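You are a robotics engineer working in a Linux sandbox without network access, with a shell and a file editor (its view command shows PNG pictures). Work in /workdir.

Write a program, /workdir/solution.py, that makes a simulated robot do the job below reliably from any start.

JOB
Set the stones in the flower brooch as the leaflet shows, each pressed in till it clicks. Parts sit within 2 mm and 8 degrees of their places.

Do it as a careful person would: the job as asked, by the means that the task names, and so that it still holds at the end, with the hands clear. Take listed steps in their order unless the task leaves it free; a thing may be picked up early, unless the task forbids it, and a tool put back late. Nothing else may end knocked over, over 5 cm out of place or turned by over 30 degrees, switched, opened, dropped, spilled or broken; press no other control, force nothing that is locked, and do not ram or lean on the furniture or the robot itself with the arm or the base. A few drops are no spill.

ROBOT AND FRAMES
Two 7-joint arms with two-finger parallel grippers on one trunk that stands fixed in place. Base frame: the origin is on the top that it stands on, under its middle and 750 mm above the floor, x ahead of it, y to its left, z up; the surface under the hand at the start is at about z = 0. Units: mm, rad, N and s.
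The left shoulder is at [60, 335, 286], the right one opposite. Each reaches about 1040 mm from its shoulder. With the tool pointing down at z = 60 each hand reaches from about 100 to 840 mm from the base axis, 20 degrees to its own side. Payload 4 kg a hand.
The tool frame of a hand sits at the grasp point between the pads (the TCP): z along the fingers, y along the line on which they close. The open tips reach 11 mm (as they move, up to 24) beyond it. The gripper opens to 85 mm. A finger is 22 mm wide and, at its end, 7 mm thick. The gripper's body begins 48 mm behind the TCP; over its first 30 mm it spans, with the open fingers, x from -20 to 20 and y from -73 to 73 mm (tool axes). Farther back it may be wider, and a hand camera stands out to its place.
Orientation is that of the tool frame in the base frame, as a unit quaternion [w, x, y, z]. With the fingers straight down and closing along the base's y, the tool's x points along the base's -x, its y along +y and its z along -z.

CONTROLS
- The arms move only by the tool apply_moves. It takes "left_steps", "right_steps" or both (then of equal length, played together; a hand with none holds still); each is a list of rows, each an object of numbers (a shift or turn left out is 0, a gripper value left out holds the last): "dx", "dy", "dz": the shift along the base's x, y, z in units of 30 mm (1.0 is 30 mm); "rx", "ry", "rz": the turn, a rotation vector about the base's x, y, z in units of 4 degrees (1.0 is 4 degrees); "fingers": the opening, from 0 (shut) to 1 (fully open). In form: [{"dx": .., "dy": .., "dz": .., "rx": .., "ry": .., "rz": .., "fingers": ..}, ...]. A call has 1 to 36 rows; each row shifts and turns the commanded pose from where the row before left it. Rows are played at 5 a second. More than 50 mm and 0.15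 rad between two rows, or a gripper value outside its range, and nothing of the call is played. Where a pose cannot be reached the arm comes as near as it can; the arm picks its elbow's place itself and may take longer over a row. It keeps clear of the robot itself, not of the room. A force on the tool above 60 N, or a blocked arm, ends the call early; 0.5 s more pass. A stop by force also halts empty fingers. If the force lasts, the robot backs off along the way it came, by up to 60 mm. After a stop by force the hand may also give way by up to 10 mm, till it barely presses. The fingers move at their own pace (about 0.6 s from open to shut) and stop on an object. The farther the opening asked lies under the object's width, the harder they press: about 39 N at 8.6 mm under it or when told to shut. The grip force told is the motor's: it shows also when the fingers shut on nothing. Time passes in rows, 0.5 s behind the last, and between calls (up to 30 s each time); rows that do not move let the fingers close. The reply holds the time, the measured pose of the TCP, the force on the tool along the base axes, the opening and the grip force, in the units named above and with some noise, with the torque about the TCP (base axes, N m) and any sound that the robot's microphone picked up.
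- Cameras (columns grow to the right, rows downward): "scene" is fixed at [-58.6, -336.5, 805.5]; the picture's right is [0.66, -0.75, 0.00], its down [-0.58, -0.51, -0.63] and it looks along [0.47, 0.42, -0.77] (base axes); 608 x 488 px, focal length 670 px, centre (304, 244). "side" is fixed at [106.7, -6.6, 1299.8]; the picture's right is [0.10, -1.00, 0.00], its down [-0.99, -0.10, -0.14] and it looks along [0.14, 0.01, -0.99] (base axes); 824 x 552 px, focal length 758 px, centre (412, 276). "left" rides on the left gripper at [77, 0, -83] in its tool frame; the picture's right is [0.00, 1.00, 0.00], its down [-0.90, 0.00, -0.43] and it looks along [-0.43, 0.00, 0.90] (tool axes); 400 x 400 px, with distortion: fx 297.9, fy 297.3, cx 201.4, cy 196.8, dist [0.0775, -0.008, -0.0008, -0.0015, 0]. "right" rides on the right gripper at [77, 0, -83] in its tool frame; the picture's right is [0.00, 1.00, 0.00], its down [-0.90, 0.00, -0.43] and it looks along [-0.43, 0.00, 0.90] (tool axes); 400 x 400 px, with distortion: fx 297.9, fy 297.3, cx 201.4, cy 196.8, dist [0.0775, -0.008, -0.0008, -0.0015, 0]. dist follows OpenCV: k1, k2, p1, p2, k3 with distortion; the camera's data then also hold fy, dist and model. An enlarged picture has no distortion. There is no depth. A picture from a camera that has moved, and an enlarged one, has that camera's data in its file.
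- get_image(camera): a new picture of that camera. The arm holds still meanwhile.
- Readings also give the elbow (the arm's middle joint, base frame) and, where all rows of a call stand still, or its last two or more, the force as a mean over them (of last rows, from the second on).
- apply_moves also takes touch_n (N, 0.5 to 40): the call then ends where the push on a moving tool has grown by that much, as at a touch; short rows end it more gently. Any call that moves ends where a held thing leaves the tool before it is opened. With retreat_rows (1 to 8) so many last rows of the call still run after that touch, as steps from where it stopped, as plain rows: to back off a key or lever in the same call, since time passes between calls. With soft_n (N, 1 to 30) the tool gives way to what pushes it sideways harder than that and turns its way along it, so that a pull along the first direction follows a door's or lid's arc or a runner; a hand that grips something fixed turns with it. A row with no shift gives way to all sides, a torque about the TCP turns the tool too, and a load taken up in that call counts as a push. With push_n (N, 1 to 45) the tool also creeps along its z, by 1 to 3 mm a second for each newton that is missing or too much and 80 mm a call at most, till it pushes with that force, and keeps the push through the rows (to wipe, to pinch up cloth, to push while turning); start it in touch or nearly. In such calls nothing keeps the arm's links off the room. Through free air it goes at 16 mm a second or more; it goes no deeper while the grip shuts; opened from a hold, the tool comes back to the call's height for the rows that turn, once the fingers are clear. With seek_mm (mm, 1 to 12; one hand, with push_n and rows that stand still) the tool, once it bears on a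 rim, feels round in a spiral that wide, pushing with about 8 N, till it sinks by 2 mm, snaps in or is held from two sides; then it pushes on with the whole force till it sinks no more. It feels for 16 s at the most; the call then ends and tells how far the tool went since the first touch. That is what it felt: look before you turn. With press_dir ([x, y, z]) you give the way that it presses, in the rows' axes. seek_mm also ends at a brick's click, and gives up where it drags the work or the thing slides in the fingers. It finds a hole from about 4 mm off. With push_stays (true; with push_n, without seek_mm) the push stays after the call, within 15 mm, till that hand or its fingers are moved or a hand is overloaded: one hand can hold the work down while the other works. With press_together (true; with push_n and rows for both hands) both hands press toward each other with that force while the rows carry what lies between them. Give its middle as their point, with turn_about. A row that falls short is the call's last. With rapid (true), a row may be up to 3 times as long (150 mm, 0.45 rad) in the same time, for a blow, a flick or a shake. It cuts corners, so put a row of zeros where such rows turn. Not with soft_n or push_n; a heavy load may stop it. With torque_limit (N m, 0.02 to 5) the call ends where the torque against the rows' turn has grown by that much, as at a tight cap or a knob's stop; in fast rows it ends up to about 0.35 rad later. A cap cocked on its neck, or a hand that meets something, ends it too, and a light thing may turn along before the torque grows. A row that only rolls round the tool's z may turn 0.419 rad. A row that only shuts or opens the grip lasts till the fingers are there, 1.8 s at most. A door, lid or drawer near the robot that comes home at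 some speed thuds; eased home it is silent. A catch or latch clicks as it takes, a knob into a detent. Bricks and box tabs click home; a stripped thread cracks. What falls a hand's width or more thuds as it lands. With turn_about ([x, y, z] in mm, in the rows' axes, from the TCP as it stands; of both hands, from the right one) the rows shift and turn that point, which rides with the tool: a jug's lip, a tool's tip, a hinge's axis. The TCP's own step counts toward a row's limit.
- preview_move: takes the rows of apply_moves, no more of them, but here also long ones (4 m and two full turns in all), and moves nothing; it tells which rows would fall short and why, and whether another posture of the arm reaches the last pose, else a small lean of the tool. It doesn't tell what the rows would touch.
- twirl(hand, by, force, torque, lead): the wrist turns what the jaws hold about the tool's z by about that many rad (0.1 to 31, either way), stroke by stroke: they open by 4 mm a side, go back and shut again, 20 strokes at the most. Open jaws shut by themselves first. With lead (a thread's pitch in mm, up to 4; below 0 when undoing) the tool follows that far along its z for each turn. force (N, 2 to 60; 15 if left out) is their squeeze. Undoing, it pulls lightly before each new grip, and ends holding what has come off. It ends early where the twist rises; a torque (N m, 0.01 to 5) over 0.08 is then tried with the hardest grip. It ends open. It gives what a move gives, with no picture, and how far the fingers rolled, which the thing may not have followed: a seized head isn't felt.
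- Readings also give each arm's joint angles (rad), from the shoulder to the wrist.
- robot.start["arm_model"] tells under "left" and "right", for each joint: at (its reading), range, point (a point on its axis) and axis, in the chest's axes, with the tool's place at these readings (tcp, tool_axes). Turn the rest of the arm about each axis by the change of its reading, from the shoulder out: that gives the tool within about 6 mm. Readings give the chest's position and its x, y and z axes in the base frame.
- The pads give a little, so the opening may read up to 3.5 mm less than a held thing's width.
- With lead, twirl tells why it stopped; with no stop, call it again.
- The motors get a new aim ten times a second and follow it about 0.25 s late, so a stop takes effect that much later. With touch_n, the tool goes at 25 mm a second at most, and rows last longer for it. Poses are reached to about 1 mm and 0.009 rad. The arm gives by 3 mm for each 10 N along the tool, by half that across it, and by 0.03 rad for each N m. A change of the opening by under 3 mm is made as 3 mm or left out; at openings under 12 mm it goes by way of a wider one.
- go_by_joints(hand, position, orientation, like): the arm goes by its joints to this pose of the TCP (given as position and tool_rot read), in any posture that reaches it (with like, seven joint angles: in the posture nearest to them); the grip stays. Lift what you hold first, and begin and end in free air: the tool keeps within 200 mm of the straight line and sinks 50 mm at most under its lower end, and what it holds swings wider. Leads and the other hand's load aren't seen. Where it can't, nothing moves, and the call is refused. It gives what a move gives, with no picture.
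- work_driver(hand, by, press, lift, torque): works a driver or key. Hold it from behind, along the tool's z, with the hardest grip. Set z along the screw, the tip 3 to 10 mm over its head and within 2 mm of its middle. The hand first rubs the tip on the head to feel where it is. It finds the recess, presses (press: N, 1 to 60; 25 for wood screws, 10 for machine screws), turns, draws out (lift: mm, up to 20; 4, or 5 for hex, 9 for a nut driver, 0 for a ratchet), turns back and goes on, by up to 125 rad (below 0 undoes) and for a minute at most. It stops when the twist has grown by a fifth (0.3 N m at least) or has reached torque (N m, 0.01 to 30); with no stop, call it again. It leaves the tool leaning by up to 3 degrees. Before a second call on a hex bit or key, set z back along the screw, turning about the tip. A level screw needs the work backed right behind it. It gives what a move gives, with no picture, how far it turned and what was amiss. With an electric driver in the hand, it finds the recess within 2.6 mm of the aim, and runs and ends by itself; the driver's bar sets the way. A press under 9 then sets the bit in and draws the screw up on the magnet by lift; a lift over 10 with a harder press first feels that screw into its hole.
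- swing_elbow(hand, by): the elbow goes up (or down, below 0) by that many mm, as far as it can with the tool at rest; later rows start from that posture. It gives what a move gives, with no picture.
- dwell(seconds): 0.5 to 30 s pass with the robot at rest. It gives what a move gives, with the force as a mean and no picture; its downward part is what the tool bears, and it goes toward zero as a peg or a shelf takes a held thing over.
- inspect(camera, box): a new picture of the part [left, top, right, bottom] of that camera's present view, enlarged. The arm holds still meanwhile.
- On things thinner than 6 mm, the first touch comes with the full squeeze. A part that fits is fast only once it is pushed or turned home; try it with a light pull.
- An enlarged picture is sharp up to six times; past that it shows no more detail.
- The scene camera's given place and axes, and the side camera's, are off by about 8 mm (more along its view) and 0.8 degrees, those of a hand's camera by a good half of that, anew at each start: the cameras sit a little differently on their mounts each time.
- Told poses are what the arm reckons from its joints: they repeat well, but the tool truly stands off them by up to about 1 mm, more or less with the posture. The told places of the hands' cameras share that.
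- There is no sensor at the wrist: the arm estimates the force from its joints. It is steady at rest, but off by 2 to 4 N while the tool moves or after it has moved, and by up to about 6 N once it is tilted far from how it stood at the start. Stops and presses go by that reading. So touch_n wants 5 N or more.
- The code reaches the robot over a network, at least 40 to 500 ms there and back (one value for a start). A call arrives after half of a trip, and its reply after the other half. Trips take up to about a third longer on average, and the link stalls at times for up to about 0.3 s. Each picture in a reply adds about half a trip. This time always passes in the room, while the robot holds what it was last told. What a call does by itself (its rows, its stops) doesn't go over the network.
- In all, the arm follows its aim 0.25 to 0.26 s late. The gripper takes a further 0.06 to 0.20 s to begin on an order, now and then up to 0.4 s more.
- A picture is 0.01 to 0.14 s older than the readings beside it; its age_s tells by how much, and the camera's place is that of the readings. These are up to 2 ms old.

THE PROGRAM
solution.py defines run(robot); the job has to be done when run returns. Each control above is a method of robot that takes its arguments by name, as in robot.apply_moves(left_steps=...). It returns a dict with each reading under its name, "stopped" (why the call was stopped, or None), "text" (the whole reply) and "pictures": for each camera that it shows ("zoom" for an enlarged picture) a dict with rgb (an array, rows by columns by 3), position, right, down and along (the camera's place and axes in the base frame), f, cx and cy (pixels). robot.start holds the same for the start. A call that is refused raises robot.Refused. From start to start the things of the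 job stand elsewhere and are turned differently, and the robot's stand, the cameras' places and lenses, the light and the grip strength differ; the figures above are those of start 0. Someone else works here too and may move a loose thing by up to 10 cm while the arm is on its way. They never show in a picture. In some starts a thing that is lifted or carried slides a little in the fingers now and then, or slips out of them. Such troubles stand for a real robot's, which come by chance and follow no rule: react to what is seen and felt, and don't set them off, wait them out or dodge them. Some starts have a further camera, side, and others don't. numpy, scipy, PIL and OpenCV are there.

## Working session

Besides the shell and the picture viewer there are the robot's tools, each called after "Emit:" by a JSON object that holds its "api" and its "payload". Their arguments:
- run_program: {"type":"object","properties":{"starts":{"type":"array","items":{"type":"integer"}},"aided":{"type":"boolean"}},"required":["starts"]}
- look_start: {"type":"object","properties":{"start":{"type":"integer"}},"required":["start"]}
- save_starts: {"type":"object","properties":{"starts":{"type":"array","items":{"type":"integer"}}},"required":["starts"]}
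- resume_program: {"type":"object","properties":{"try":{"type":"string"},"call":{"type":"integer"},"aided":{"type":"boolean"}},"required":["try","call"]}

Start 0 reads:
clock: 0.0
left_position: [418.2, 191.7, 298.9]
left_tool_rot: [0.0, -0.001, 1.0, 0.0]
left_force: [0.0, 0.0, 0.0]
left_moment: [0.0, 0.0, 0.0]
left_grip_width: 85.1
left_gripper_force: 0.1
left_joint angles: [-0.079, 0.243, -0.562, 1.648, 0.134, 1.288, 2.634]
left_elbow: [157.2, 343.9, 695.1]
right_position: [422.1, -183.0, 368.9]
right_tool_rot: [0.001, 0.0, 1.0, 0.0]
right_force: [0.0, 0.0, 0.0]
right_moment: [0.0, 0.0, 0.0]
right_grip_width: 85.1
right_gripper_force: 0.1
right_joint angles: [-0.264, 0.283, -0.874, 1.433, 0.215, 1.524, 2.539]
right_elbow: [167.0, -366.9, 690.9]
chest position: [-0.2, 0.1, 285.7]
chest axes: [[1.0, 0.0004, 0.0], [-0.0004, 1.0, 0.0], [0.0, 0.0, 1.0]]
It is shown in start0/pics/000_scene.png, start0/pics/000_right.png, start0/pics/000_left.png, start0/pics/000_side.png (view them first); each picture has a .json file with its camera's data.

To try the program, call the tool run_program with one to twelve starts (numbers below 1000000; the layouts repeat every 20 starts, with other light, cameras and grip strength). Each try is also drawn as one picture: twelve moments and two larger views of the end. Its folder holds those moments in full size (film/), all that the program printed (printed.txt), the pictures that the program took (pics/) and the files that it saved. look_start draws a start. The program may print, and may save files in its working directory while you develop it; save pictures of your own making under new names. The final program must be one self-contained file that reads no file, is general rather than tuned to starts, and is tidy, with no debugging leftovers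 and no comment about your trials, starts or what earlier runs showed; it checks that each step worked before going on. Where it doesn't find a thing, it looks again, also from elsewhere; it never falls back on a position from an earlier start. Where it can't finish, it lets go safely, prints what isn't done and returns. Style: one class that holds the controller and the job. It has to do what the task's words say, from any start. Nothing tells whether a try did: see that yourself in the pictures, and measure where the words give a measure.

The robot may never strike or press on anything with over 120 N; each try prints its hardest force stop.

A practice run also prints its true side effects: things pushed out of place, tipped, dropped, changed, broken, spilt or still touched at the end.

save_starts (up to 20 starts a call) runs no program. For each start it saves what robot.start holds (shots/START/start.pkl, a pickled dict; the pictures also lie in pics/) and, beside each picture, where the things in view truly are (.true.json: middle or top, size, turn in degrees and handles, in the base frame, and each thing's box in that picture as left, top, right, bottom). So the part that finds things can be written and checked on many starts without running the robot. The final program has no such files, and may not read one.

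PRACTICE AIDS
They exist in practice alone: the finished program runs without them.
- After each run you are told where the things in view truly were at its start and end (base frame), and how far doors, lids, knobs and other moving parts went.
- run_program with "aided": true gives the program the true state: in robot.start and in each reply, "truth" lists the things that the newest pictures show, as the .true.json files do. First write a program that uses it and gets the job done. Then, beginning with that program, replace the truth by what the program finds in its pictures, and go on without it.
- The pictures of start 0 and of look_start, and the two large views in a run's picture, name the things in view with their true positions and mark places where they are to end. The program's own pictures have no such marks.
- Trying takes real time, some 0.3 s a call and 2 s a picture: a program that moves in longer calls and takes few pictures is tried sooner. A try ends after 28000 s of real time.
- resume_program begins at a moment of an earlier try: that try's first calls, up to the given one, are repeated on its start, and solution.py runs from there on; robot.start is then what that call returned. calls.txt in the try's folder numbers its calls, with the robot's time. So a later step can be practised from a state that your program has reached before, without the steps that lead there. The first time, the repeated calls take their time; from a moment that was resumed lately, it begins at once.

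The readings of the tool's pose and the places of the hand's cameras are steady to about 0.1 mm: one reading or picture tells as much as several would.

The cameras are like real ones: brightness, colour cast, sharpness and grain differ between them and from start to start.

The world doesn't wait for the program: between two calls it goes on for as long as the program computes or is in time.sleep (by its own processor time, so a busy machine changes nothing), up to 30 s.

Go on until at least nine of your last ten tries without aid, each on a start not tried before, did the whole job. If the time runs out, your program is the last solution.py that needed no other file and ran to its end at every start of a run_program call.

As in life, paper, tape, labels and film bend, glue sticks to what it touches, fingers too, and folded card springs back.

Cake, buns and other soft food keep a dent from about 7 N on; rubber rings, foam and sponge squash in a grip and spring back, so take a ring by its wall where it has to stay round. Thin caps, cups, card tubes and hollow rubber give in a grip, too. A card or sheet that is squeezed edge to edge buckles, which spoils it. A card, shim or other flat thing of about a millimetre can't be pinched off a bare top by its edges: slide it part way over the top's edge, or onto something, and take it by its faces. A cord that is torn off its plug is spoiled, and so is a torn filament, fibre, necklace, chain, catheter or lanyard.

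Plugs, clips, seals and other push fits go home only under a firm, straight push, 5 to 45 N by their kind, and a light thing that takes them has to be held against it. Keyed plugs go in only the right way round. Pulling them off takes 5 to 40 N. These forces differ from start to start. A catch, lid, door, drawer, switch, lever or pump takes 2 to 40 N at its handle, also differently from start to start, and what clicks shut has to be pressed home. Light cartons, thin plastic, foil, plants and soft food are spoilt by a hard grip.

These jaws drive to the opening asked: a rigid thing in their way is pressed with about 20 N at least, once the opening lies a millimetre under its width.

```bash
cd /workdir; ls -laR . | head -50; cat start0/pics/*.json
```

```text
.:
total 16
drwxr-xr-x  4 agent agent 4096 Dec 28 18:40 .
drwxr-xr-x 22 root  root  4096 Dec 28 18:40 ..
drwxr-xr-x  2 agent agent 4096 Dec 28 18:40 pics
drwxr-xr-x  3 agent agent 4096 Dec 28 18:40 start0

./pics:
total 8
drwxr-xr-x 2 agent agent 4096 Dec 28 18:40 .
drwxr-xr-x 4 agent agent 4096 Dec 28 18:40 ..

./start0:
total 12
drwxr-xr-x 3 agent agent 4096 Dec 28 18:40 .
drwxr-xr-x 4 agent agent 4096 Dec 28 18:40 ..
drwxr-xr-x 2 agent agent 4096 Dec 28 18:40 pics

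./start0/pics:
total 1468
drwxr-xr-x 2 agent agent   4096 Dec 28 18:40 .
drwxr-xr-x 3 agent agent   4096 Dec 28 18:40 ..
-rw-r--r-- 1 agent agent    268 Jan  1  1970 000_left.json
-rw-r--r-- 1 agent agent 241904 Jan  1  1970 000_left.png
-rw-r--r-- 1 agent agent    270 Jan  1  1970 000_right.json
-rw-r--r-- 1 agent agent 255674 Jan  1  1970 000_right.png
-rw-r--r-- 1 agent agent    196 Jan  1  1970 000_scene.json
-rw-r--r-- 1 agent agent 423820 Jan  1  1970 000_scene.png
-rw-r--r-- 1 agent agent    194 Jan  1  1970 000_side.json
-rw-r--r-- 1 agent agent 545089 Jan  1  1970 000_side.png
{"position": [342.0, 191.4, 382.2], "right": [-0.0033, 1.0, -0.0], "down": [0.9022, 0.003, 0.4312], "along": [0.4312, 0.0014, -0.9022], "f": 297.9, "cx": 201.4, "cy": 196.8, "fy": 297.3, "dist": [0.0775, -0.008, -0.0008, -0.0015, 0], "model": "radial", "age_s": 0.102}{"position": [344.3, -183.0, 451.8], "right": [-0.0016, 1.0, 0.0009], "down": [0.9019, 0.0011, 0.432], "along": [0.432, 0.0015, -0.9019], "f": 297.9, "cx": 201.4, "cy": 196.8, "fy": 297.3, "dist": [0.0775, -0.008, -0.0008, -0.0015, 0], "model": "radial", "age_s": 0.101}{"position": [-58.6, -336.5, 805.5], "right": [0.6624, -0.7492, 0.0], "down": [-0.5797, -0.5126, -0.6334], "along": [0.4745, 0.4195, -0.7739], "f": 670.4, "cx": 304.0, "cy": 244.0, "age_s": 0.088}{"position": [106.7, -6.6, 1299.8], "right": [0.098, -0.9952, 0.0], "down": [-0.9858, -0.0971, -0.1372], "along": [0.1366, 0.0134, -0.9905], "f": 758.3, "cx": 412.0, "cy": 276.0, "age_s": 0.075}
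```

View /workdir/start0/pics/000_scene.png

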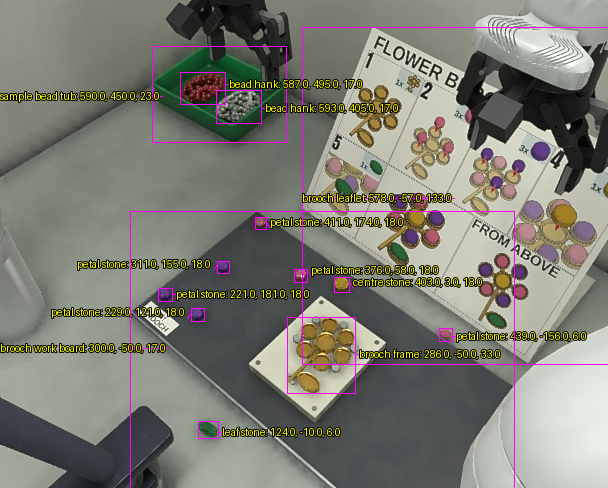

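View /workdir/start0/pics/000_right.png

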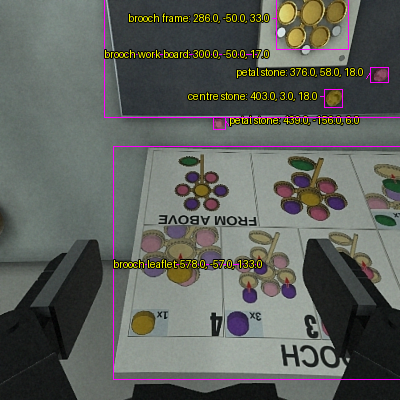

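View /workdir/start0/pics/000_left.png

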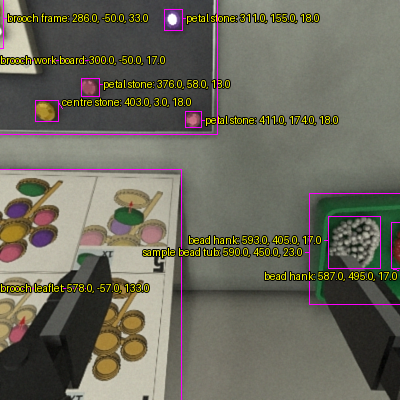

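View /workdir/start0/pics/000_side.png

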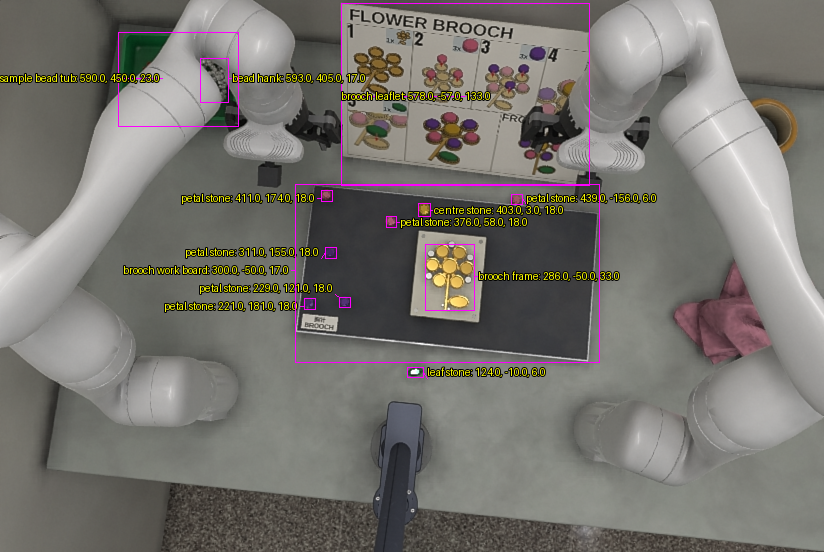

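Emit:
{"api": "save_starts", "payload": {"starts": [0,1,2,3,4,5,6,7,8,9,10,11,12,13,14,15,16,17,18,19]}}

```text
shots/0: start.pkl, pics/000_scene.true.json, pics/000_right.true.json, pics/000_left.true.json, pics/000_side.true.json
shots/1: start.pkl, pics/000_scene.true.json, pics/000_right.true.json, pics/000_left.true.json, pics/000_side.true.json
shots/2: start.pkl, pics/000_scene.true.json, pics/000_right.true.json, pics/000_left.true.json, pics/000_side.true.json
shots/3: start.pkl, pics/000_scene.true.json, pics/000_right.true.json, pics/000_left.true.json, pics/000_side.true.json
shots/4: start.pkl, pics/000_scene.true.json, pics/000_right.true.json, pics/000_left.true.json, pics/000_side.true.json
shots/5: start.pkl, pics/000_scene.true.json, pics/000_right.true.json, pics/000_left.true.json, pics/000_side.true.json
shots/6: start.pkl, pics/000_scene.true.json, pics/000_right.true.json, pics/000_left.true.json, pics/000_side.true.json
shots/7: start.pkl, pics/000_scene.true.json, pics/000_right.true.json, pics/000_left.true.json, pics/000_side.true.json
shots/8: start.pkl, pics/000_scene.true.json, pics/000_right.true.json, pics/000_left.true.json, pics/000_side.true.json
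shots/9: start.pkl, pics/000_scene.true.json, pics/000_right.true.json, pics/000_left.true.json, pics/000_side.true.json
shots/10: start.pkl, pics/000_scene.true.json, pics/000_right.true.json, pics/000_left.true.json, pics/000_side.true.json
shots/11: start.pkl, pics/000_scene.true.json, pics/000_right.true.json, pics/000_left.true.json, pics/000_side.true.json
shots/12: start.pkl, pics/000_scene.true.json, pics/000_right.true.json, pics/000_left.true.json, pics/000_side.true.json
shots/13: start.pkl, pics/000_scene.true.json, pics/000_right.true.json, pics/000_left.true.json, pics/000_side.true.json
shots/14: start.pkl, pics/000_scene.true.json, pics/000_right.true.json, pics/000_left.true.json, pics/000_side.true.json
shots/15: start.pkl, pics/000_scene.true.json, pics/000_right.true.json, pics/000_left.true.json, pics/000_side.true.json
shots/16: start.pkl, pics/000_scene.true.json, pics/000_right.true.json, pics/000_left.true.json, pics/000_side.true.json
shots/17: start.pkl, pics/000_scene.true.json, pics/000_right.true.json, pics/000_left.true.json, pics/000_side.true.json
shots/18: start.pkl, pics/000_scene.true.json, pics/000_right.true.json, pics/000_left.true.json, pics/000_side.true.json
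shots/19: start.pkl, pics/000_scene.true.json, pics/000_right.true.json, pics/000_left.true.json, pics/000_side.true.json
```

```bash
cd /workdir; nproc; free -g; python3 -c "
import sys,numpy,scipy,cv2,PIL;print(sys.version,numpy.__version__,scipy.__version__,cv2.__version__,PIL.__version__)"; pip list 2>/dev/null | head -50
```

```text
2
               total        used        free      shared  buff/cache   available
Mem:               3           0           3           0           0           3
Swap:              0           0           0
3.13.15 (main, Aug  5 2026, 12:25:43) [GCC 15.3.0] 2.3.5 1.16.1 4.12.0 12.3.0
```

```bash
cd /workdir; ls shots/0 shots/0/pics; python3 -c "
import pickle,json
s=pickle.load(open('shots/0/start.pkl','rb'))
for k,v in s.items():
    if k=='pictures':
        for c,p in v.items(): print(c,{a:(b if a!='rgb' else b.shape) for a,b in p.items()})
    else: print(k,repr(v))
"; cat shots/0/pics/000_side.true.json
```

```text
shots/0:
pics
start.pkl

shots/0/pics:
000_left.json
000_left.png
000_left.true.json
000_right.json
000_right.png
000_right.true.json
000_scene.json
000_scene.png
000_scene.true.json
000_side.json
000_side.png
000_side.true.json
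stopped None
text 'clock: 0.0\nleft_position: [418.2, 191.7, 298.9]\nleft_tool_rot: [0.0, -0.001, 1.0, 0.0]\nleft_force: [0.0, 0.0, 0.0]\nleft_moment: [0.0, 0.0, 0.0]\nleft_grip_width: 85.1\nleft_gripper_force: 0.1\nleft_joint angles: [-0.079, 0.243, -0.562, 1.648, 0.134, 1.288, 2.634]\nleft_elbow: [157.2, 343.9, 695.1]\nright_position: [422.1, -183.0, 368.9]\nright_tool_rot: [0.001, 0.0, 1.0, 0.0]\nright_force: [0.0, 0.0, 0.0]\nright_moment: [0.0, 0.0, 0.0]\nright_grip_width: 85.1\nright_gripper_force: 0.1\nright_joint angles: [-0.264, 0.283, -0.874, 1.433, 0.215, 1.524, 2.539]\nright_elbow: [167.0, -366.9, 690.9]\nchest position: [-0.2, 0.1, 285.7]\nchest axes: [[1.0, 0.0004, 0.0], [-0.0004, 1.0, 0.0], [0.0, 0.0, 1.0]]'
clock 0.0
left_position [418.2, 191.7, 298.9]
left_tool_rot [0.0, -0.001, 1.0, 0.0]
left_force [0.0, 0.0, 0.0]
left_moment [0.0, 0.0, 0.0]
left_grip_width 85.1
left_gripper_force 0.1
left_joint angles [-0.079, 0.243, -0.562, 1.648, 0.134, 1.288, 2.634]
left_elbow [157.2, 343.9, 695.1]
right_position [422.1, -183.0, 368.9]
right_tool_rot [0.001, 0.0, 1.0, 0.0]
right_force [0.0, 0.0, 0.0]
right_moment [0.0, 0.0, 0.0]
right_grip_width 85.1
right_gripper_force 0.1
right_joint angles [-0.264, 0.283, -0.874, 1.433, 0.215, 1.524, 2.539]
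right_elbow [167.0, -366.9, 690.9]
chest position [-0.2, 0.1, 285.7]
chest axes [[1.0, 0.0004, 0.0], [-0.0004, 1.0, 0.0], [0.0, 0.0, 1.0]]
scene {'position': array([ -58.6, -336.5,  805.5]), 'right': array([ 0.6624, -0.7492,  0.    ]), 'down': array([-0.5797, -0.5126, -0.6334]), 'along': array([ 0.4745,  0.4195, -0.7739]), 'f': 670.4, 'cx': 304.0, 'cy': 244.0, 'age_s': 0.088, 'rgb': (488, 608, 3)}
right {'position': array([ 344.3, -183. ,  451.8]), 'right': array([-1.6e-03,  1.0e+00,  9.0e-04]), 'down': array([0.9019, 0.0011, 0.432 ]), 'along': array([ 0.432 ,  0.0015, -0.9019]), 'f': 297.9, 'cx': 201.4, 'cy': 196.8, 'fy': 297.3, 'dist': array([ 0.0775, -0.008 , -0.0008, -0.0015,  0.    ]), 'model': 'radial', 'age_s': 0.101, 'rgb': (400, 400, 3)}
left {'position': array([342. , 191.4, 382.2]), 'right': array([-0.0033,  1.    , -0.    ]), 'down': array([0.9022, 0.003 , 0.4312]), 'along': array([ 0.4312,  0.0014, -0.9022]), 'f': 297.9, 'cx': 201.4, 'cy': 196.8, 'fy': 297.3, 'dist': array([ 0.0775, -0.008 , -0.0008, -0.0015,  0.    ]), 'model': 'radial', 'age_s': 0.102, 'rgb': (400, 400, 3)}
side {'position': array([ 106.7,   -6.6, 1299.8]), 'right': array([ 0.098 , -0.9952,  0.    ]), 'down': array([-0.9858, -0.0971, -0.1372]), 'along': array([ 0.1366,  0.0134, -0.9905]), 'f': 758.3, 'cx': 412.0, 'cy': 276.0, 'age_s': 0.075, 'rgb': (552, 824, 3)}
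arm_model {'left': {'at': [-0.07924, 0.24295, -0.56165, 1.64846, 0.13387, 1.2884, 2.6344], 'range': [[-3.05433, 3.05433], [-2.19911, 2.19911], [-3.05433, 3.05433], [0.03491, 2.53073], [-3.05433, 3.05433], [-2.04204, 2.04204], [-3.05433, 3.05433]], 'point': [[60.0, 330.0, -128.3], [59.6, 335.4, 0.0], [109.5, 345.7, 204.2], [157.1, 344.1, 409.3], [329.3, 241.3, 352.1], [418.2, 191.8, 322.6], [418.2, 191.6, 155.1]], 'axis': [[0.0, 0.0, -1.0], [-0.0791, 0.9969, 0.0], [0.2399, 0.019, 0.9706], [0.4483, 0.8846, -0.1281], [0.8399, -0.466, -0.2783], [0.4851, 0.8744, 0.0], [0.0004, -0.0002, -1.0]], 'slides': [False, False, False, False, False, False, False], 'tcp': [418.3, 191.6, 13.1], 'tool_axes': [[-1.0, -0.0007, -0.0004], [-0.0007, 1.0, -0.0002], [0.0004, -0.0002, -1.0]]}, 'right': {'at': [-0.26302, 0.28222, -0.87476, 1.43326, 0.21555, 1.52455, 2.53893], 'range': [[-3.05433, 3.05433], [-2.19911, 2.19911], [-3.05433, 3.05433], [0.03491, 2.53073], [-3.05433, 3.05433], [-2.04204, 2.04204], [-3.05433, 3.05433]], 'point': [[60.0, -330.0, -128.3], [58.6, -335.2, 0.0], [113.5, -356.6, 202.1], [166.6, -366.6, 405.5], [334.8, -243.6, 397.5], [421.9, -183.5, 392.7], [421.9, -183.3, 225.2]], 'axis': [[0.0, 0.0, 1.0], [0.2599, 0.9656, 0.0], [-0.2689, 0.0724, -0.9604], [-0.5451, 0.8107, 0.2137], [-0.8235, -0.5656, 0.0452], [-0.5662, 0.8243, 0.0], [-0.0009, -0.0007, 1.0]], 'slides': [False, False, False, False, False, False, False], 'tcp': [422.1, -183.2, 83.2], 'tool_axes': [[-1.0, 0.0008, -0.0009], [0.0008, 1.0, 0.0007], [0.0009, 0.0007, -1.0]]}}
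{"time_s": 0.0, "things": [{"name": "petal stone", "centre": [411.0, 174.0, 18.0], "size": [18.0, 18.0, 12.0], "yaw": -179.0, "tilt": 0, "foot_top_z": [12.0, 25.0], "box": [321, 190, 332, 201]}, {"name": "petal stone", "centre": [229.0, 121.0, 18.0], "size": [18.0, 18.0, 12.0], "yaw": 142.0, "tilt": 0, "foot_top_z": [12.0, 25.0], "box": [339, 297, 350, 307]}, {"name": "petal stone", "centre": [439.0, -156.0, 6.0], "size": [18.0, 18.0, 12.0], "yaw": -138.0, "tilt": 0, "foot_top_z": [0.0, 13.0], "box": [511, 194, 522, 204]}, {"name": "petal stone", "centre": [311.0, 155.0, 18.0], "size": [18.0, 18.0, 12.0], "yaw": 45.0, "tilt": 0, "foot_top_z": [12.0, 25.0], "box": [325, 247, 336, 258]}, {"name": "petal stone", "centre": [376.0, 58.0, 18.0], "size": [18.0, 18.0, 12.0], "yaw": 108.0, "tilt": 0, "foot_top_z": [12.0, 25.0], "box": [386, 216, 396, 227]}, {"name": "petal stone", "centre": [221.0, 181.0, 18.0], "size": [18.0, 18.0, 12.0], "yaw": -54.0, "tilt": 0, "foot_top_z": [12.0, 25.0], "box": [304, 298, 315, 309]}, {"name": "centre stone", "centre": [403.0, 3.0, 18.0], "size": [22.0, 22.0, 12.0], "yaw": 171.0, "tilt": 0, "foot_top_z": [12.0, 25.0], "box": [418, 203, 430, 216]}, {"name": "leaf stone", "centre": [124.0, -10.0, 6.0], "size": [28.0, 16.0, 12.0], "yaw": 106.0, "tilt": 0, "foot_top_z": [0.0, 13.0], "box": [407, 367, 423, 377]}, {"name": "brooch leaflet", "centre": [578.0, -57.0, 133.0], "size": [420.0, 193.0, 265.0], "yaw": -91.0, "tilt": 0, "foot_top_z": [0.0, 265.0], "box": [341, 3, 589, 185]}, {"name": "brooch frame", "centre": [286.0, -50.0, 33.0], "size": [81.0, 111.0, 10.0], "yaw": -90.0, "tilt": 0, "foot_top_z": [28.0, 39.0], "box": [425, 244, 474, 310]}, {"name": "bead hank", "centre": [593.0, 405.0, 17.0], "size": [100.0, 67.0, 26.0], "yaw": 4.0, "tilt":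 0, "foot_top_z": [4.0, 30.0], "box": [200, 58, 228, 102]}, {"name": "brooch work board", "centre": [300.0, -50.0, 17.0], "size": [500.0, 260.0, 35.0], "yaw": -90.0, "tilt": 0, "foot_top_z": [0.0, 35.0], "box": [295, 184, 599, 362]}, {"name": "sample bead tub", "centre": [590.0, 450.0, 23.0], "size": [200.0, 150.0, 45.0], "yaw": -86.0, "tilt": 0, "foot_top_z": [0.0, 45.0], "box": [118, 32, 238, 126]}, {"name": "bead hank", "centre": [587.0, 495.0, 17.0], "size": [100.0, 67.0, 26.0], "yaw": 4.0, "tilt": 0, "foot_top_z": [4.0, 30.0]}]}
```

```bash
cd /workdir; python3 -c "
import pickle,json,glob
for i in range(20):
    s=pickle.load(open(f'shots/{i}/start.pkl','rb'))
    print('==',i,list(s['pictures']), s['left_position'],s['right_position'], s['pictures']['scene']['position'],s['pictures']['scene']['rgb'].shape, s['chest position'] if 'chest position' in s else '')
    seen={}
    for f in glob.glob(f'shots/{i}/pics/*.true.json'):
        d=json.load(open(f))
        for t in (d if isinstance(d,list) else d['things']):
            key=json.dumps({k:v for k,v in t.items() if k!='box'})
            seen[key]=1
    for k in sorted(seen): print('  ',k)
" | head -80
```

```text
== 0 ['scene', 'right', 'left', 'side'] [418.2, 191.7, 298.9] [422.1, -183.0, 368.9] [ -58.6 -336.5  805.5] (488, 608, 3) [-0.2, 0.1, 285.7]
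   {"name": "bead hank", "centre": [587.0, 495.0, 17.0], "size": [100.0, 67.0, 26.0], "yaw": 4.0, "tilt": 0, "foot_top_z": [4.0, 30.0]}
   {"name": "bead hank", "centre": [593.0, 405.0, 17.0], "size": [100.0, 67.0, 26.0], "yaw": 4.0, "tilt": 0, "foot_top_z": [4.0, 30.0]}
   {"name": "brooch frame", "centre": [286.0, -50.0, 33.0], "size": [81.0, 111.0, 10.0], "yaw": -90.0, "tilt": 0, "foot_top_z": [28.0, 39.0]}
   {"name": "brooch leaflet", "centre": [578.0, -57.0, 133.0], "size": [420.0, 193.0, 265.0], "yaw": -91.0, "tilt": 0, "foot_top_z": [0.0, 265.0]}
   {"name": "brooch work board", "centre": [300.0, -50.0, 17.0], "size": [500.0, 260.0, 35.0], "yaw": -90.0, "tilt": 0, "foot_top_z": [0.0, 35.0]}
   {"name": "centre stone", "centre": [403.0, 3.0, 18.0], "size": [22.0, 22.0, 12.0], "yaw": 171.0, "tilt": 0, "foot_top_z": [12.0, 25.0]}
   {"name": "leaf stone", "centre": [124.0, -10.0, 6.0], "size": [28.0, 16.0, 12.0], "yaw": 106.0, "tilt": 0, "foot_top_z": [0.0, 13.0]}
   {"name": "petal stone", "centre": [221.0, 181.0, 18.0], "size": [18.0, 18.0, 12.0], "yaw": -54.0, "tilt": 0, "foot_top_z": [12.0, 25.0]}
   {"name": "petal stone", "centre": [229.0, 121.0, 18.0], "size": [18.0, 18.0, 12.0], "yaw": 142.0, "tilt": 0, "foot_top_z": [12.0, 25.0]}
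   {"name": "petal stone", "centre": [311.0, 155.0, 18.0], "size": [18.0, 18.0, 12.0], "yaw": 45.0, "tilt": 0, "foot_top_z": [12.0, 25.0]}
   {"name": "petal stone", "centre": [376.0, 58.0, 18.0], "size": [18.0, 18.0, 12.0], "yaw": 108.0, "tilt": 0, "foot_top_z": [12.0, 25.0]}
   {"name": "petal stone", "centre": [411.0, 174.0, 18.0], "size": [18.0, 18.0, 12.0], "yaw": -179.0, "tilt": 0, "foot_top_z": [12.0, 25.0]}
   {"name": "petal stone", "centre": [439.0, -156.0, 6.0], "size": [18.0, 18.0, 12.0], "yaw": -138.0, "tilt": 0, "foot_top_z": [0.0, 13.0]}
   {"name": "sample bead tub", "centre": [590.0, 450.0, 23.0], "size": [200.0, 150.0, 45.0], "yaw": -86.0, "tilt": 0, "foot_top_z": [0.0, 45.0]}
== 1 ['scene', 'right', 'left', 'side'] [408.7, 211.3, 324.9] [361.9, -103.8, 360.5] [ 217.5 -468.3  747.2] (488, 608, 3) [-0.1, 0.0, 285.8]
   {"name": "brooch frame", "centre": [286.0, 50.0, 33.0], "size": [81.0, 111.0, 10.0], "yaw": -90.0, "tilt": 0, "foot_top_z": [28.0, 39.0]}
   {"name": "brooch leaflet", "centre": [577.0, 16.0, 133.0], "size": [420.0, 193.0, 265.0], "yaw": -89.0, "tilt": 0, "foot_top_z": [0.0, 265.0]}
   {"name": "brooch work board", "centre": [300.0, 50.0, 17.0], "size": [500.0, 260.0, 35.0], "yaw": -90.0, "tilt": 0, "foot_top_z": [0.0, 35.0]}
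   {"name": "centre stone", "centre": [356.0, 132.0, 18.0], "size": [22.0, 22.0, 12.0], "yaw": -75.0, "tilt": 0, "foot_top_z": [12.0, 25.0]}
   {"name": "leaf stone", "centre": [241.0, -108.0, 18.0], "size": [28.0, 16.0, 12.0], "yaw": 94.0, "tilt": 0, "foot_top_z": [12.0, 25.0]}
   {"name": "petal stone", "centre": [268.0, 124.0, 18.0], "size": [18.0, 18.0, 12.0], "yaw": -70.0, "tilt": 0, "foot_top_z": [12.0, 25.0]}
   {"name": "petal stone", "centre": [270.0, 324.0, 6.0], "size": [18.0, 18.0, 12.0], "yaw": -43.0, "tilt": 180, "foot_top_z": [0.0, 13.0]}
   {"name": "petal stone", "centre": [324.0, -170.0, 18.0], "size": [18.0, 18.0, 12.0], "yaw": -21.0, "tilt": 0, "foot_top_z": [12.0, 25.0]}
   {"name": "petal stone", "centre": [409.0, 207.0, 18.0], "size": [18.0, 18.0, 12.0], "yaw": 76.0, "tilt": 0, "foot_top_z": [12.0, 25.0]}
   {"name": "petal stone", "centre": [409.0, 21.0, 18.0], "size": [18.0, 18.0, 12.0], "yaw": 137.0, "tilt": 0, "foot_top_z": [12.0, 25.0]}
   {"name": "petal stone", "centre": [445.0, 30.0, 6.0], "size": [18.0, 18.0, 12.0], "yaw": -92.0, "tilt": 0, "foot_top_z": [0.0, 13.0]}
== 2 ['scene', 'right', 'left', 'side'] [472.2, 268.8, 278.8] [504.0, -202.8, 281.6] [ -22.2 -413.8  758.5] (488, 608, 3) [-0.2, 0.1, 285.7]
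   {"name": "bead hank", "centre": [587.0, 495.0, 17.0], "size": [100.0, 67.0, 26.0], "yaw": 4.0, "tilt": 0, "foot_top_z": [4.0, 30.0]}
   {"name": "bead hank", "centre": [593.0, 405.0, 17.0], "size": [100.0, 67.0, 26.0], "yaw": 4.0, "tilt": 0, "foot_top_z": [4.0, 30.0]}
   {"name": "brooch frame", "centre": [286.0, -50.0, 33.0], "size": [81.0, 111.0, 10.0], "yaw": -90.0, "tilt": 0, "foot_top_z": [28.0, 39.0]}
   {"name": "brooch leaflet", "centre": [576.0, -7.0, 133.0], "size": [420.0, 193.0, 265.0], "yaw": -90.0, "tilt": 0, "foot_top_z": [0.0, 265.0]}
   {"name": "brooch work board", "centre": [300.0, -50.0, 17.0], "size": [500.0, 260.0, 35.0], "yaw": -90.0, "tilt": 0, "foot_top_z": [0.0, 35.0]}
   {"name": "centre stone", "centre": [302.0, 82.0, 18.0], "size": [22.0, 22.0, 12.0], "yaw": 123.0, "tilt": 0, "foot_top_z": [12.0, 25.0]}
   {"name": "leaf stone", "centre": [212.0, -209.0, 18.0], "size": [28.0, 16.0, 12.0], "yaw": -54.0, "tilt": 0, "foot_top_z": [12.0, 25.0]}
   {"name": "petal stone", "centre": [198.0, 84.0, 18.0], "size": [18.0, 18.0, 12.0], "yaw": 103.0, "tilt": 0, "foot_top_z": [12.0, 25.0]}
   {"name": "petal stone", "centre": [318.0, 121.0, 18.0], "size": [18.0, 18.0, 12.0], "yaw": -20.0, "tilt": 0, "foot_top_z": [12.0, 25.0]}
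   {"name": "petal stone", "centre": [391.0, 88.0, 18.0], "size": [18.0, 18.0, 12.0], "yaw": 131.0, "tilt": 0, "foot_top_z": [12.0, 25.0]}
   {"name": "petal stone", "centre": [392.0, 247.0, 6.0], "size": [18.0, 18.0, 12.0], "yaw": -112.0, "tilt": 0, "foot_top_z": [0.0, 13.0]}
   {"name": "petal stone", "centre": [395.0, -125.0, 18.0], "size": [18.0, 18.0, 12.0], "yaw": -165.0, "tilt": 0, "foot_top_z": [12.0, 25.0]}
   {"name": "petal stone", "centre": [458.0, 117.0, 6.0], "size": [18.0, 18.0, 12.0], "yaw": 106.0, "tilt": 180, "foot_top_z": [0.0, 13.0]}
   {"name": "sample bead tub", "centre": [590.0, 450.0, 23.0], "size": [200.0, 150.0, 45.0], "yaw": -86.0, "tilt": 0, "foot_top_z": [0.0, 45.0]}
== 3 ['scene', 'right', 'left', 'side'] [434.6, 151.8, 304.6] [417.6, -192.2, 346.6] [ 209.4 -632.8  700.2] (488, 608, 3) [0.1, -0.1, 286.0]
   {"name": "bead hank", "centre": [543.0, 455.0, 17.0], "size": [100.0, 67.0, 26.0], "yaw": 4.0, "tilt": 0, "foot_top_z": [4.0, 30.0]}
   {"name": "brooch frame", "centre": [236.0, 0.0, 33.0], "size": [81.0, 111.0, 10.0], "yaw": -90.0, "tilt": 0, "foot_top_z": [28.0, 39.0]}
   {"name": "brooch leaflet", "centre": [511.0, 64.0, 133.0], "size": [420.0, 193.0, 265.0], "yaw": -94.0, "tilt": 0, "foot_top_z": [0.0, 265.0]}
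   {"name": "brooch work board", "centre": [250.0, 0.0, 17.0], "size": [500.0, 260.0, 35.0], "yaw": -90.0, "tilt": 0, "foot_top_z": [0.0, 35.0]}
   {"name": "centre stone", "centre": [266.0, 145.0, 18.0], "size": [22.0, 22.0, 12.0], "yaw": 124.0, "tilt": 0, "foot_top_z": [12.0, 25.0]}
   {"name": "leaf stone", "centre": [-9.0, -130.0, 6.0], "size": [28.0, 16.0, 12.0], "yaw": 83.0, "tilt": 0, "foot_top_z": [0.0, 13.0]}
   {"name": "petal stone", "centre": [275.0, -289.0, 6.0], "size": [18.0, 18.0, 12.0], "yaw": -102.0, "tilt": 0, "foot_top_z": [0.0, 13.0]}
   {"name": "petal stone", "centre": [279.0, -127.0, 18.0], "size": [18.0, 18.0, 12.0], "yaw": 142.0, "tilt": 0, "foot_top_z": [12.0, 25.0]}
   {"name": "petal stone", "centre": [318.0, 249.0, 18.0], "size": [18.0, 18.0, 12.0], "yaw": -38.0, "tilt": 0, "foot_top_z": [12.0, 25.0]}
   {"name": "petal stone", "centre": [327.0, -75.0, 18.0], "size": [18.0, 18.0, 12.0], "yaw": 5.0, "tilt": 0, "foot_top_z": [12.0, 25.0]}
   {"name": "petal stone", "centre": [337.0, -172.0, 18.0], "size": [18.0, 18.0, 12.0], "yaw": 71.0, "tilt": 0, "foot_top_z": [12.0, 25.0]}
   {"name": "petal stone", "centre": [373.0, 126.0, 18.0], "size": [18.0, 18.0, 12.0], "yaw": 82.0, "tilt": 0, "foot_top_z": [12.0, 25.0]}
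== 4 ['scene', 'right', 'left', 'side'] [368.0, 275.6, 354.5] [376.5, -3.6, 283.0] [136.1  49.  985.3] (488, 608, 3) [0.0, 0.0, 285.8]
   {"name": "bead hank", "centre": [543.0, 505.0, 17.0], "size": [100.0, 67.0, 26.0], "yaw": 4.0, "tilt": 0, "foot_top_z": [4.0, 30.0]}
   {"name": "brooch frame", "centre": [236.0, 50.0, 33.0], "size": [81.0, 111.0, 10.0], "yaw": -90.0, "tilt": 0, "foot_top_z": [28.0, 39.0]}
   {"name": "brooch leaflet", "centre": [515.0, 148.0, 133.0], "size": [420.0, 193.0, 265.0], "yaw": -86.0, "tilt": 0, "foot_top_z": [0.0, 265.0]}
   {"name": "brooch work board", "centre": [250.0, 50.0, 17.0], "size": [500.0, 260.0, 35.0], "yaw": -90.0, "tilt": 0, "foot_top_z": [0.0, 35.0]}
   {"name": "centre stone", "centre": [299.0, 127.0, 18.0], "size": [22.0, 22.0, 12.0], "yaw": 75.0, "tilt": 0, "foot_top_z": [12.0, 25.0]}
   {"name": "leaf stone", "centre": [15.0, -104.0, 6.0], "size": [28.0, 16.0, 12.0], "yaw": 164.0, "tilt": 0, "foot_top_z": [0.0, 13.0]}
   {"name": "petal stone", "centre": [144.0, 201.0, 18.0], "size": [18.0, 18.0, 12.0], "yaw": 155.0, "tilt": 0, "foot_top_z": [12.0, 25.0]}
   {"name": "petal stone", "centre": [236.0, 134.0, 18.0], "size": [18.0, 18.0, 12.0], "yaw": -17.0, "tilt": 0, "foot_top_z": [12.0, 25.0]}
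   {"name": "petal stone", "centre": [272.0, -121.0, 18.0], "size": [18.0, 18.0, 12.0], "yaw": 97.0, "tilt": 0, "foot_top_z": [12.0, 25.0]}
   {"name": "petal stone", "centre": [286.0, 349.0, 6.0], "size": [18.0, 18.0, 12.0], "yaw": 51.0, "tilt": 0, "foot_top_z": [0.0, 13.0]}
   {"name": "petal stone", "centre": [289.0, -26.0, 18.0], "size": [18.0, 18.0, 12.0], "yaw": -91.0, "tilt": 0, "foot_top_z": [12.0, 25.0]}
   {"name": "petal stone", "centre": [324.0, 249.0, 18.0], "size": [18.0, 18.0, 12.0], "yaw": 92.0, "tilt": 0, "foot_top_z": [12.0, 25.0]}
== 5 ['scene', 'right', 'left', 'side'] [532.1, 373.2, 282.8] [434.6, -149.5, 262.3] [-109.1 -333.   747.7] (488, 608, 3) [0.2, -0.0, 286.0]
   {"name": "bead hank", "centre": [587.0, 595.0, 17.0], "size": [100.0, 67.0, 26.0], "yaw": 4.0, "tilt": 0, "foot_top_z": [4.0, 30.0]}
   {"name": "bead hank", "centre": [593.0, 505.0, 17.0], "size": [100.0, 67.0, 26.0], "yaw": 4.0, "tilt": 0, "foot_top_z": [4.0, 30.0]}
   {"name": "brooch frame", "centre": [286.0, 50.0, 33.0], "size": [81.0, 111.0, 10.0], "yaw": -90.0, "tilt": 0, "foot_top_z": [28.0, 39.0]}
   {"name": "brooch leaflet", "centre": [564.0, 28.0, 133.0], "size": [420.0, 193.0, 265.0], "yaw": -91.0, "tilt": 0, "foot_top_z": [0.0, 265.0]}
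   {"name": "brooch work board", "centre": [300.0, 50.0, 17.0], "size": [500.0, 260.0, 35.0], "yaw": -90.0, "tilt": 0, "foot_top_z": [0.0, 35.0]}
   {"name": "centre stone", "centre": [333.0, 248.0, 18.0], "size": [22.0, 22.0, 12.0], "yaw": -29.0, "tilt": 0, "foot_top_z": [12.0, 25.0]}
   {"name": "leaf stone", "centre": [216.0, -23.0, 18.0], "size": [28.0, 16.0, 12.0], "yaw": 97.0, "tilt": 0, "foot_top_z": [12.0, 25.0]}
   {"name": "petal stone", "centre": [248.0, 147.0, 18.0], "size": [18.0, 18.0, 12.0], "yaw": -99.0, "tilt": 0, "foot_top_z": [12.0, 25.0]}
   {"name": "petal stone", "centre": [263.0, -145.0, 18.0], "size": [18.0, 18.0, 12.0], "yaw": -107.0, "tilt": 0, "foot_top_z": [12.0, 25.0]}
   {"name": "petal stone", "centre": [308.0, -61.0, 18.0], "size": [18.0, 18.0, 12.0], "yaw": 12.0, "tilt": 0, "foot_top_z": [12.0, 25.0]}
   {"name": "petal stone", "centre": [372.0, -16.0, 18.0], "size": [18.0, 18.0, 12.0], "yaw": -84.0, "tilt": 0, "foot_top_z": [12.0, 25.0]}Traceback (most recent call last):
  File "<string>", line 12, in <module>
    for k in sorted(seen): print('  ',k)
                           ~~~~~^^^^^^^^
BrokenPipeError: [Errno 32] Broken pipe
```

```bash
cd /workdir; mkdir -p dev; cat > dev/truth.py <<'E'
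import pickle,json,glob
def things(i,root='shots'):
    seen={}
    for f in glob.glob(f'/workdir/{root}/{i}/pics/*.true.json'):
        d=json.load(open(f))
        for t in d['things']:
            key=json.dumps({k:v for k,v in t.items() if k!='box'})
            seen[key]=t
    return [seen[k] for k in sorted(seen)]
def start(i): return pickle.load(open(f'/workdir/shots/{i}/start.pkl','rb'))
E
cd dev; python3 -c "
from truth import *
for i in range(20):
    s=start(i)
    print('==',i,[k for k in s if k in('scene','side','left','right')], s['scene']['position'],s['scene']['rgb'].shape,s['scene']['f'], s['side']['position'] if 'side' in s else '')
    print('   ',' '.join(f\"{t['name'].replace(' stone','').replace('brooch ','')}{[int(x) for x in t['centre']]}{int(t['yaw'])}\"+(f\"/T{t['tilt']}\" if t['tilt'] else '') for t in things(i) if 'bead' not in t['name']))
"
```

```text
Traceback (most recent call last):
  File "<string>", line 5, in <module>
    print('==',i,[k for k in s if k in('scene','side','left','right')], s['scene']['position'],s['scene']['rgb'].shape,s['scene']['f'], s['side']['position'] if 'side' in s else '')
                                                                        ~^^^^^^^^^
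KeyError: 'scene'
```

```bash
cd /workdir/dev; python3 -c "
from truth import *
import cv2,numpy as np
for cam in ('scene',):
  for part in range(2):
    ims=[]
    for i in range(part*10,part*10+10):
        s=start(i)
        im=s[cam]['rgb'][:,:,::-1].copy()
        im=cv2.resize(im,(500,400))
        cv2.putText(im,str(i),(5,30),0,1,(0,255,255),2)
        ims.append(im)
    ims+= [np.zeros_like(ims[0])]*2
    cv2.imwrite(f'm_{cam}{part}.png',np.vstack([np.hstack(ims[k*4:k*4+4]) for k in range(3)]))
"
```

```text
Traceback (most recent call last):
  File "<string>", line 9, in <module>
    im=s[cam]['rgb'][:,:,::-1].copy()
       ~^^^^^
KeyError: 'scene'
```

```bash
cd /workdir/dev; python3 -c "
from truth import *
for i in range(20):
    s=start(i)['pictures']
    print('==',i,[k for k in s if k in('scene','side','left','right')], s['scene']['position'],s['scene']['rgb'].shape,s['scene']['f'], s['side']['position'] if 'side' in s else '')
    print('   ',' '.join(f\"{t['name'].replace(' stone','').replace('brooch ','')}{[int(x) for x in t['centre']]}{int(t['yaw'])}\"+(f\"/T{t['tilt']}\" if t['tilt'] else '') for t in things(i) if 'bead' not in t['name']))
"
```

```text
== 0 ['scene', 'right', 'left', 'side'] [ -58.6 -336.5  805.5] (488, 608, 3) 670.4 [ 106.7   -6.6 1299.8]
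    frame[286, -50, 33]-90 leaflet[578, -57, 133]-91 work board[300, -50, 17]-90 centre[403, 3, 18]171 leaf[124, -10, 6]106 petal[221, 181, 18]-54 petal[229, 121, 18]142 petal[311, 155, 18]45 petal[376, 58, 18]108 petal[411, 174, 18]-179 petal[439, -156, 6]-138
== 1 ['scene', 'right', 'left', 'side'] [ 217.5 -468.3  747.2] (488, 608, 3) 670.4 [ 54.6 255.9 922.9]
    frame[286, 50, 33]-90 leaflet[577, 16, 133]-89 work board[300, 50, 17]-90 centre[356, 132, 18]-75 leaf[241, -108, 18]94 petal[268, 124, 18]-70 petal[270, 324, 6]-43/T180 petal[324, -170, 18]-21 petal[409, 207, 18]76 petal[409, 21, 18]137 petal[445, 30, 6]-92
== 2 ['scene', 'right', 'left', 'side'] [ -22.2 -413.8  758.5] (488, 608, 3) 563.9 [ 87.7 207.7 920.2]
    frame[286, -50, 33]-90 leaflet[576, -7, 133]-90 work board[300, -50, 17]-90 centre[302, 82, 18]123 leaf[212, -209, 18]-54 petal[198, 84, 18]103 petal[318, 121, 18]-20 petal[391, 88, 18]131 petal[392, 247, 6]-112 petal[395, -125, 18]-165 petal[458, 117, 6]106/T180
== 3 ['scene', 'right', 'left', 'side'] [ 209.4 -632.8  700.2] (488, 608, 3) 571.8 [-57.7  15.7 943.9]
    frame[236, 0, 33]-90 leaflet[511, 64, 133]-94 work board[250, 0, 17]-90 centre[266, 145, 18]124 leaf[-9, -130, 6]83 petal[275, -289, 6]-102 petal[279, -127, 18]142 petal[318, 249, 18]-38 petal[327, -75, 18]5 petal[337, -172, 18]71 petal[373, 126, 18]82
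== 4 ['scene', 'right', 'left', 'side'] [136.1  49.  985.3] (488, 608, 3) 615.4 [-207.8 -441.8  590.7]
    frame[236, 50, 33]-90 leaflet[515, 148, 133]-86 work board[250, 50, 17]-90 centre[299, 127, 18]75 leaf[15, -104, 6]164 petal[144, 201, 18]155 petal[236, 134, 18]-17 petal[272, -121, 18]97 petal[286, 349, 6]51 petal[289, -26, 18]-91 petal[324, 249, 18]92
== 5 ['scene', 'right', 'left', 'side'] [-109.1 -333.   747.7] (488, 608, 3) 602.7 [391.2 201.2 996.5]Traceback (most recent call last):
  File "<string>", line 6, in <module>
    print('   ',' '.join(f"{t['name'].replace(' stone','').replace('brooch ','')}{[int(x) for x in t['centre']]}{int(t['yaw'])}"+(f"/T{t['tilt']}" if t['tilt'] else '') for t in things(i) if 'bead' not in t['name']))
                ~~~~~~~~^^^^^^^^^^^^^^^^^^^^^^^^^^^^^^^^^^^^^^^^^^^^^^^^^^^^^^^^^^^^^^^^^^^^^^^^^^^^^^^^^^^^^^^^^^^^^^^^^^^^^^^^^^^^^^^^^^^^^^^^^^^^^^^^^^^^^^^^^^^^^^^^^^^^^^^^^^^^^^^^^^^^^^^^^^^^^^^^^^^^^^^^^^^^^^^
  File "<string>", line 6, in <genexpr>
    print('   ',' '.join(f"{t['name'].replace(' stone','').replace('brooch ','')}{[int(x) for x in t['centre']]}{int(t['yaw'])}"+(f"/T{t['tilt']}" if t['tilt'] else '') for t in things(i) if 'bead' not in t['name']))
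                                                                                                                     ~^^^^^^^
KeyError: 'yaw'
```

```bash
cd /workdir/dev; python3 -c "
from truth import *
import cv2,numpy as np
for cam in ('scene',):
  for part in range(2):
    ims=[]
    for i in range(part*10,part*10+10):
        s=start(i)['pictures']
        im=s[cam]['rgb'][:,:,::-1].copy()
        im=cv2.resize(im,(500,400))
        cv2.putText(im,str(i),(5,30),0,1,(0,255,255),2)
        ims.append(im)
    ims+= [np.zeros_like(ims[0])]*2
    cv2.imwrite(f'm_{cam}{part}.png',np.vstack([np.hstack(ims[k*4:k*4+4]) for k in range(3)]))
"
```

```text
(no output)
```

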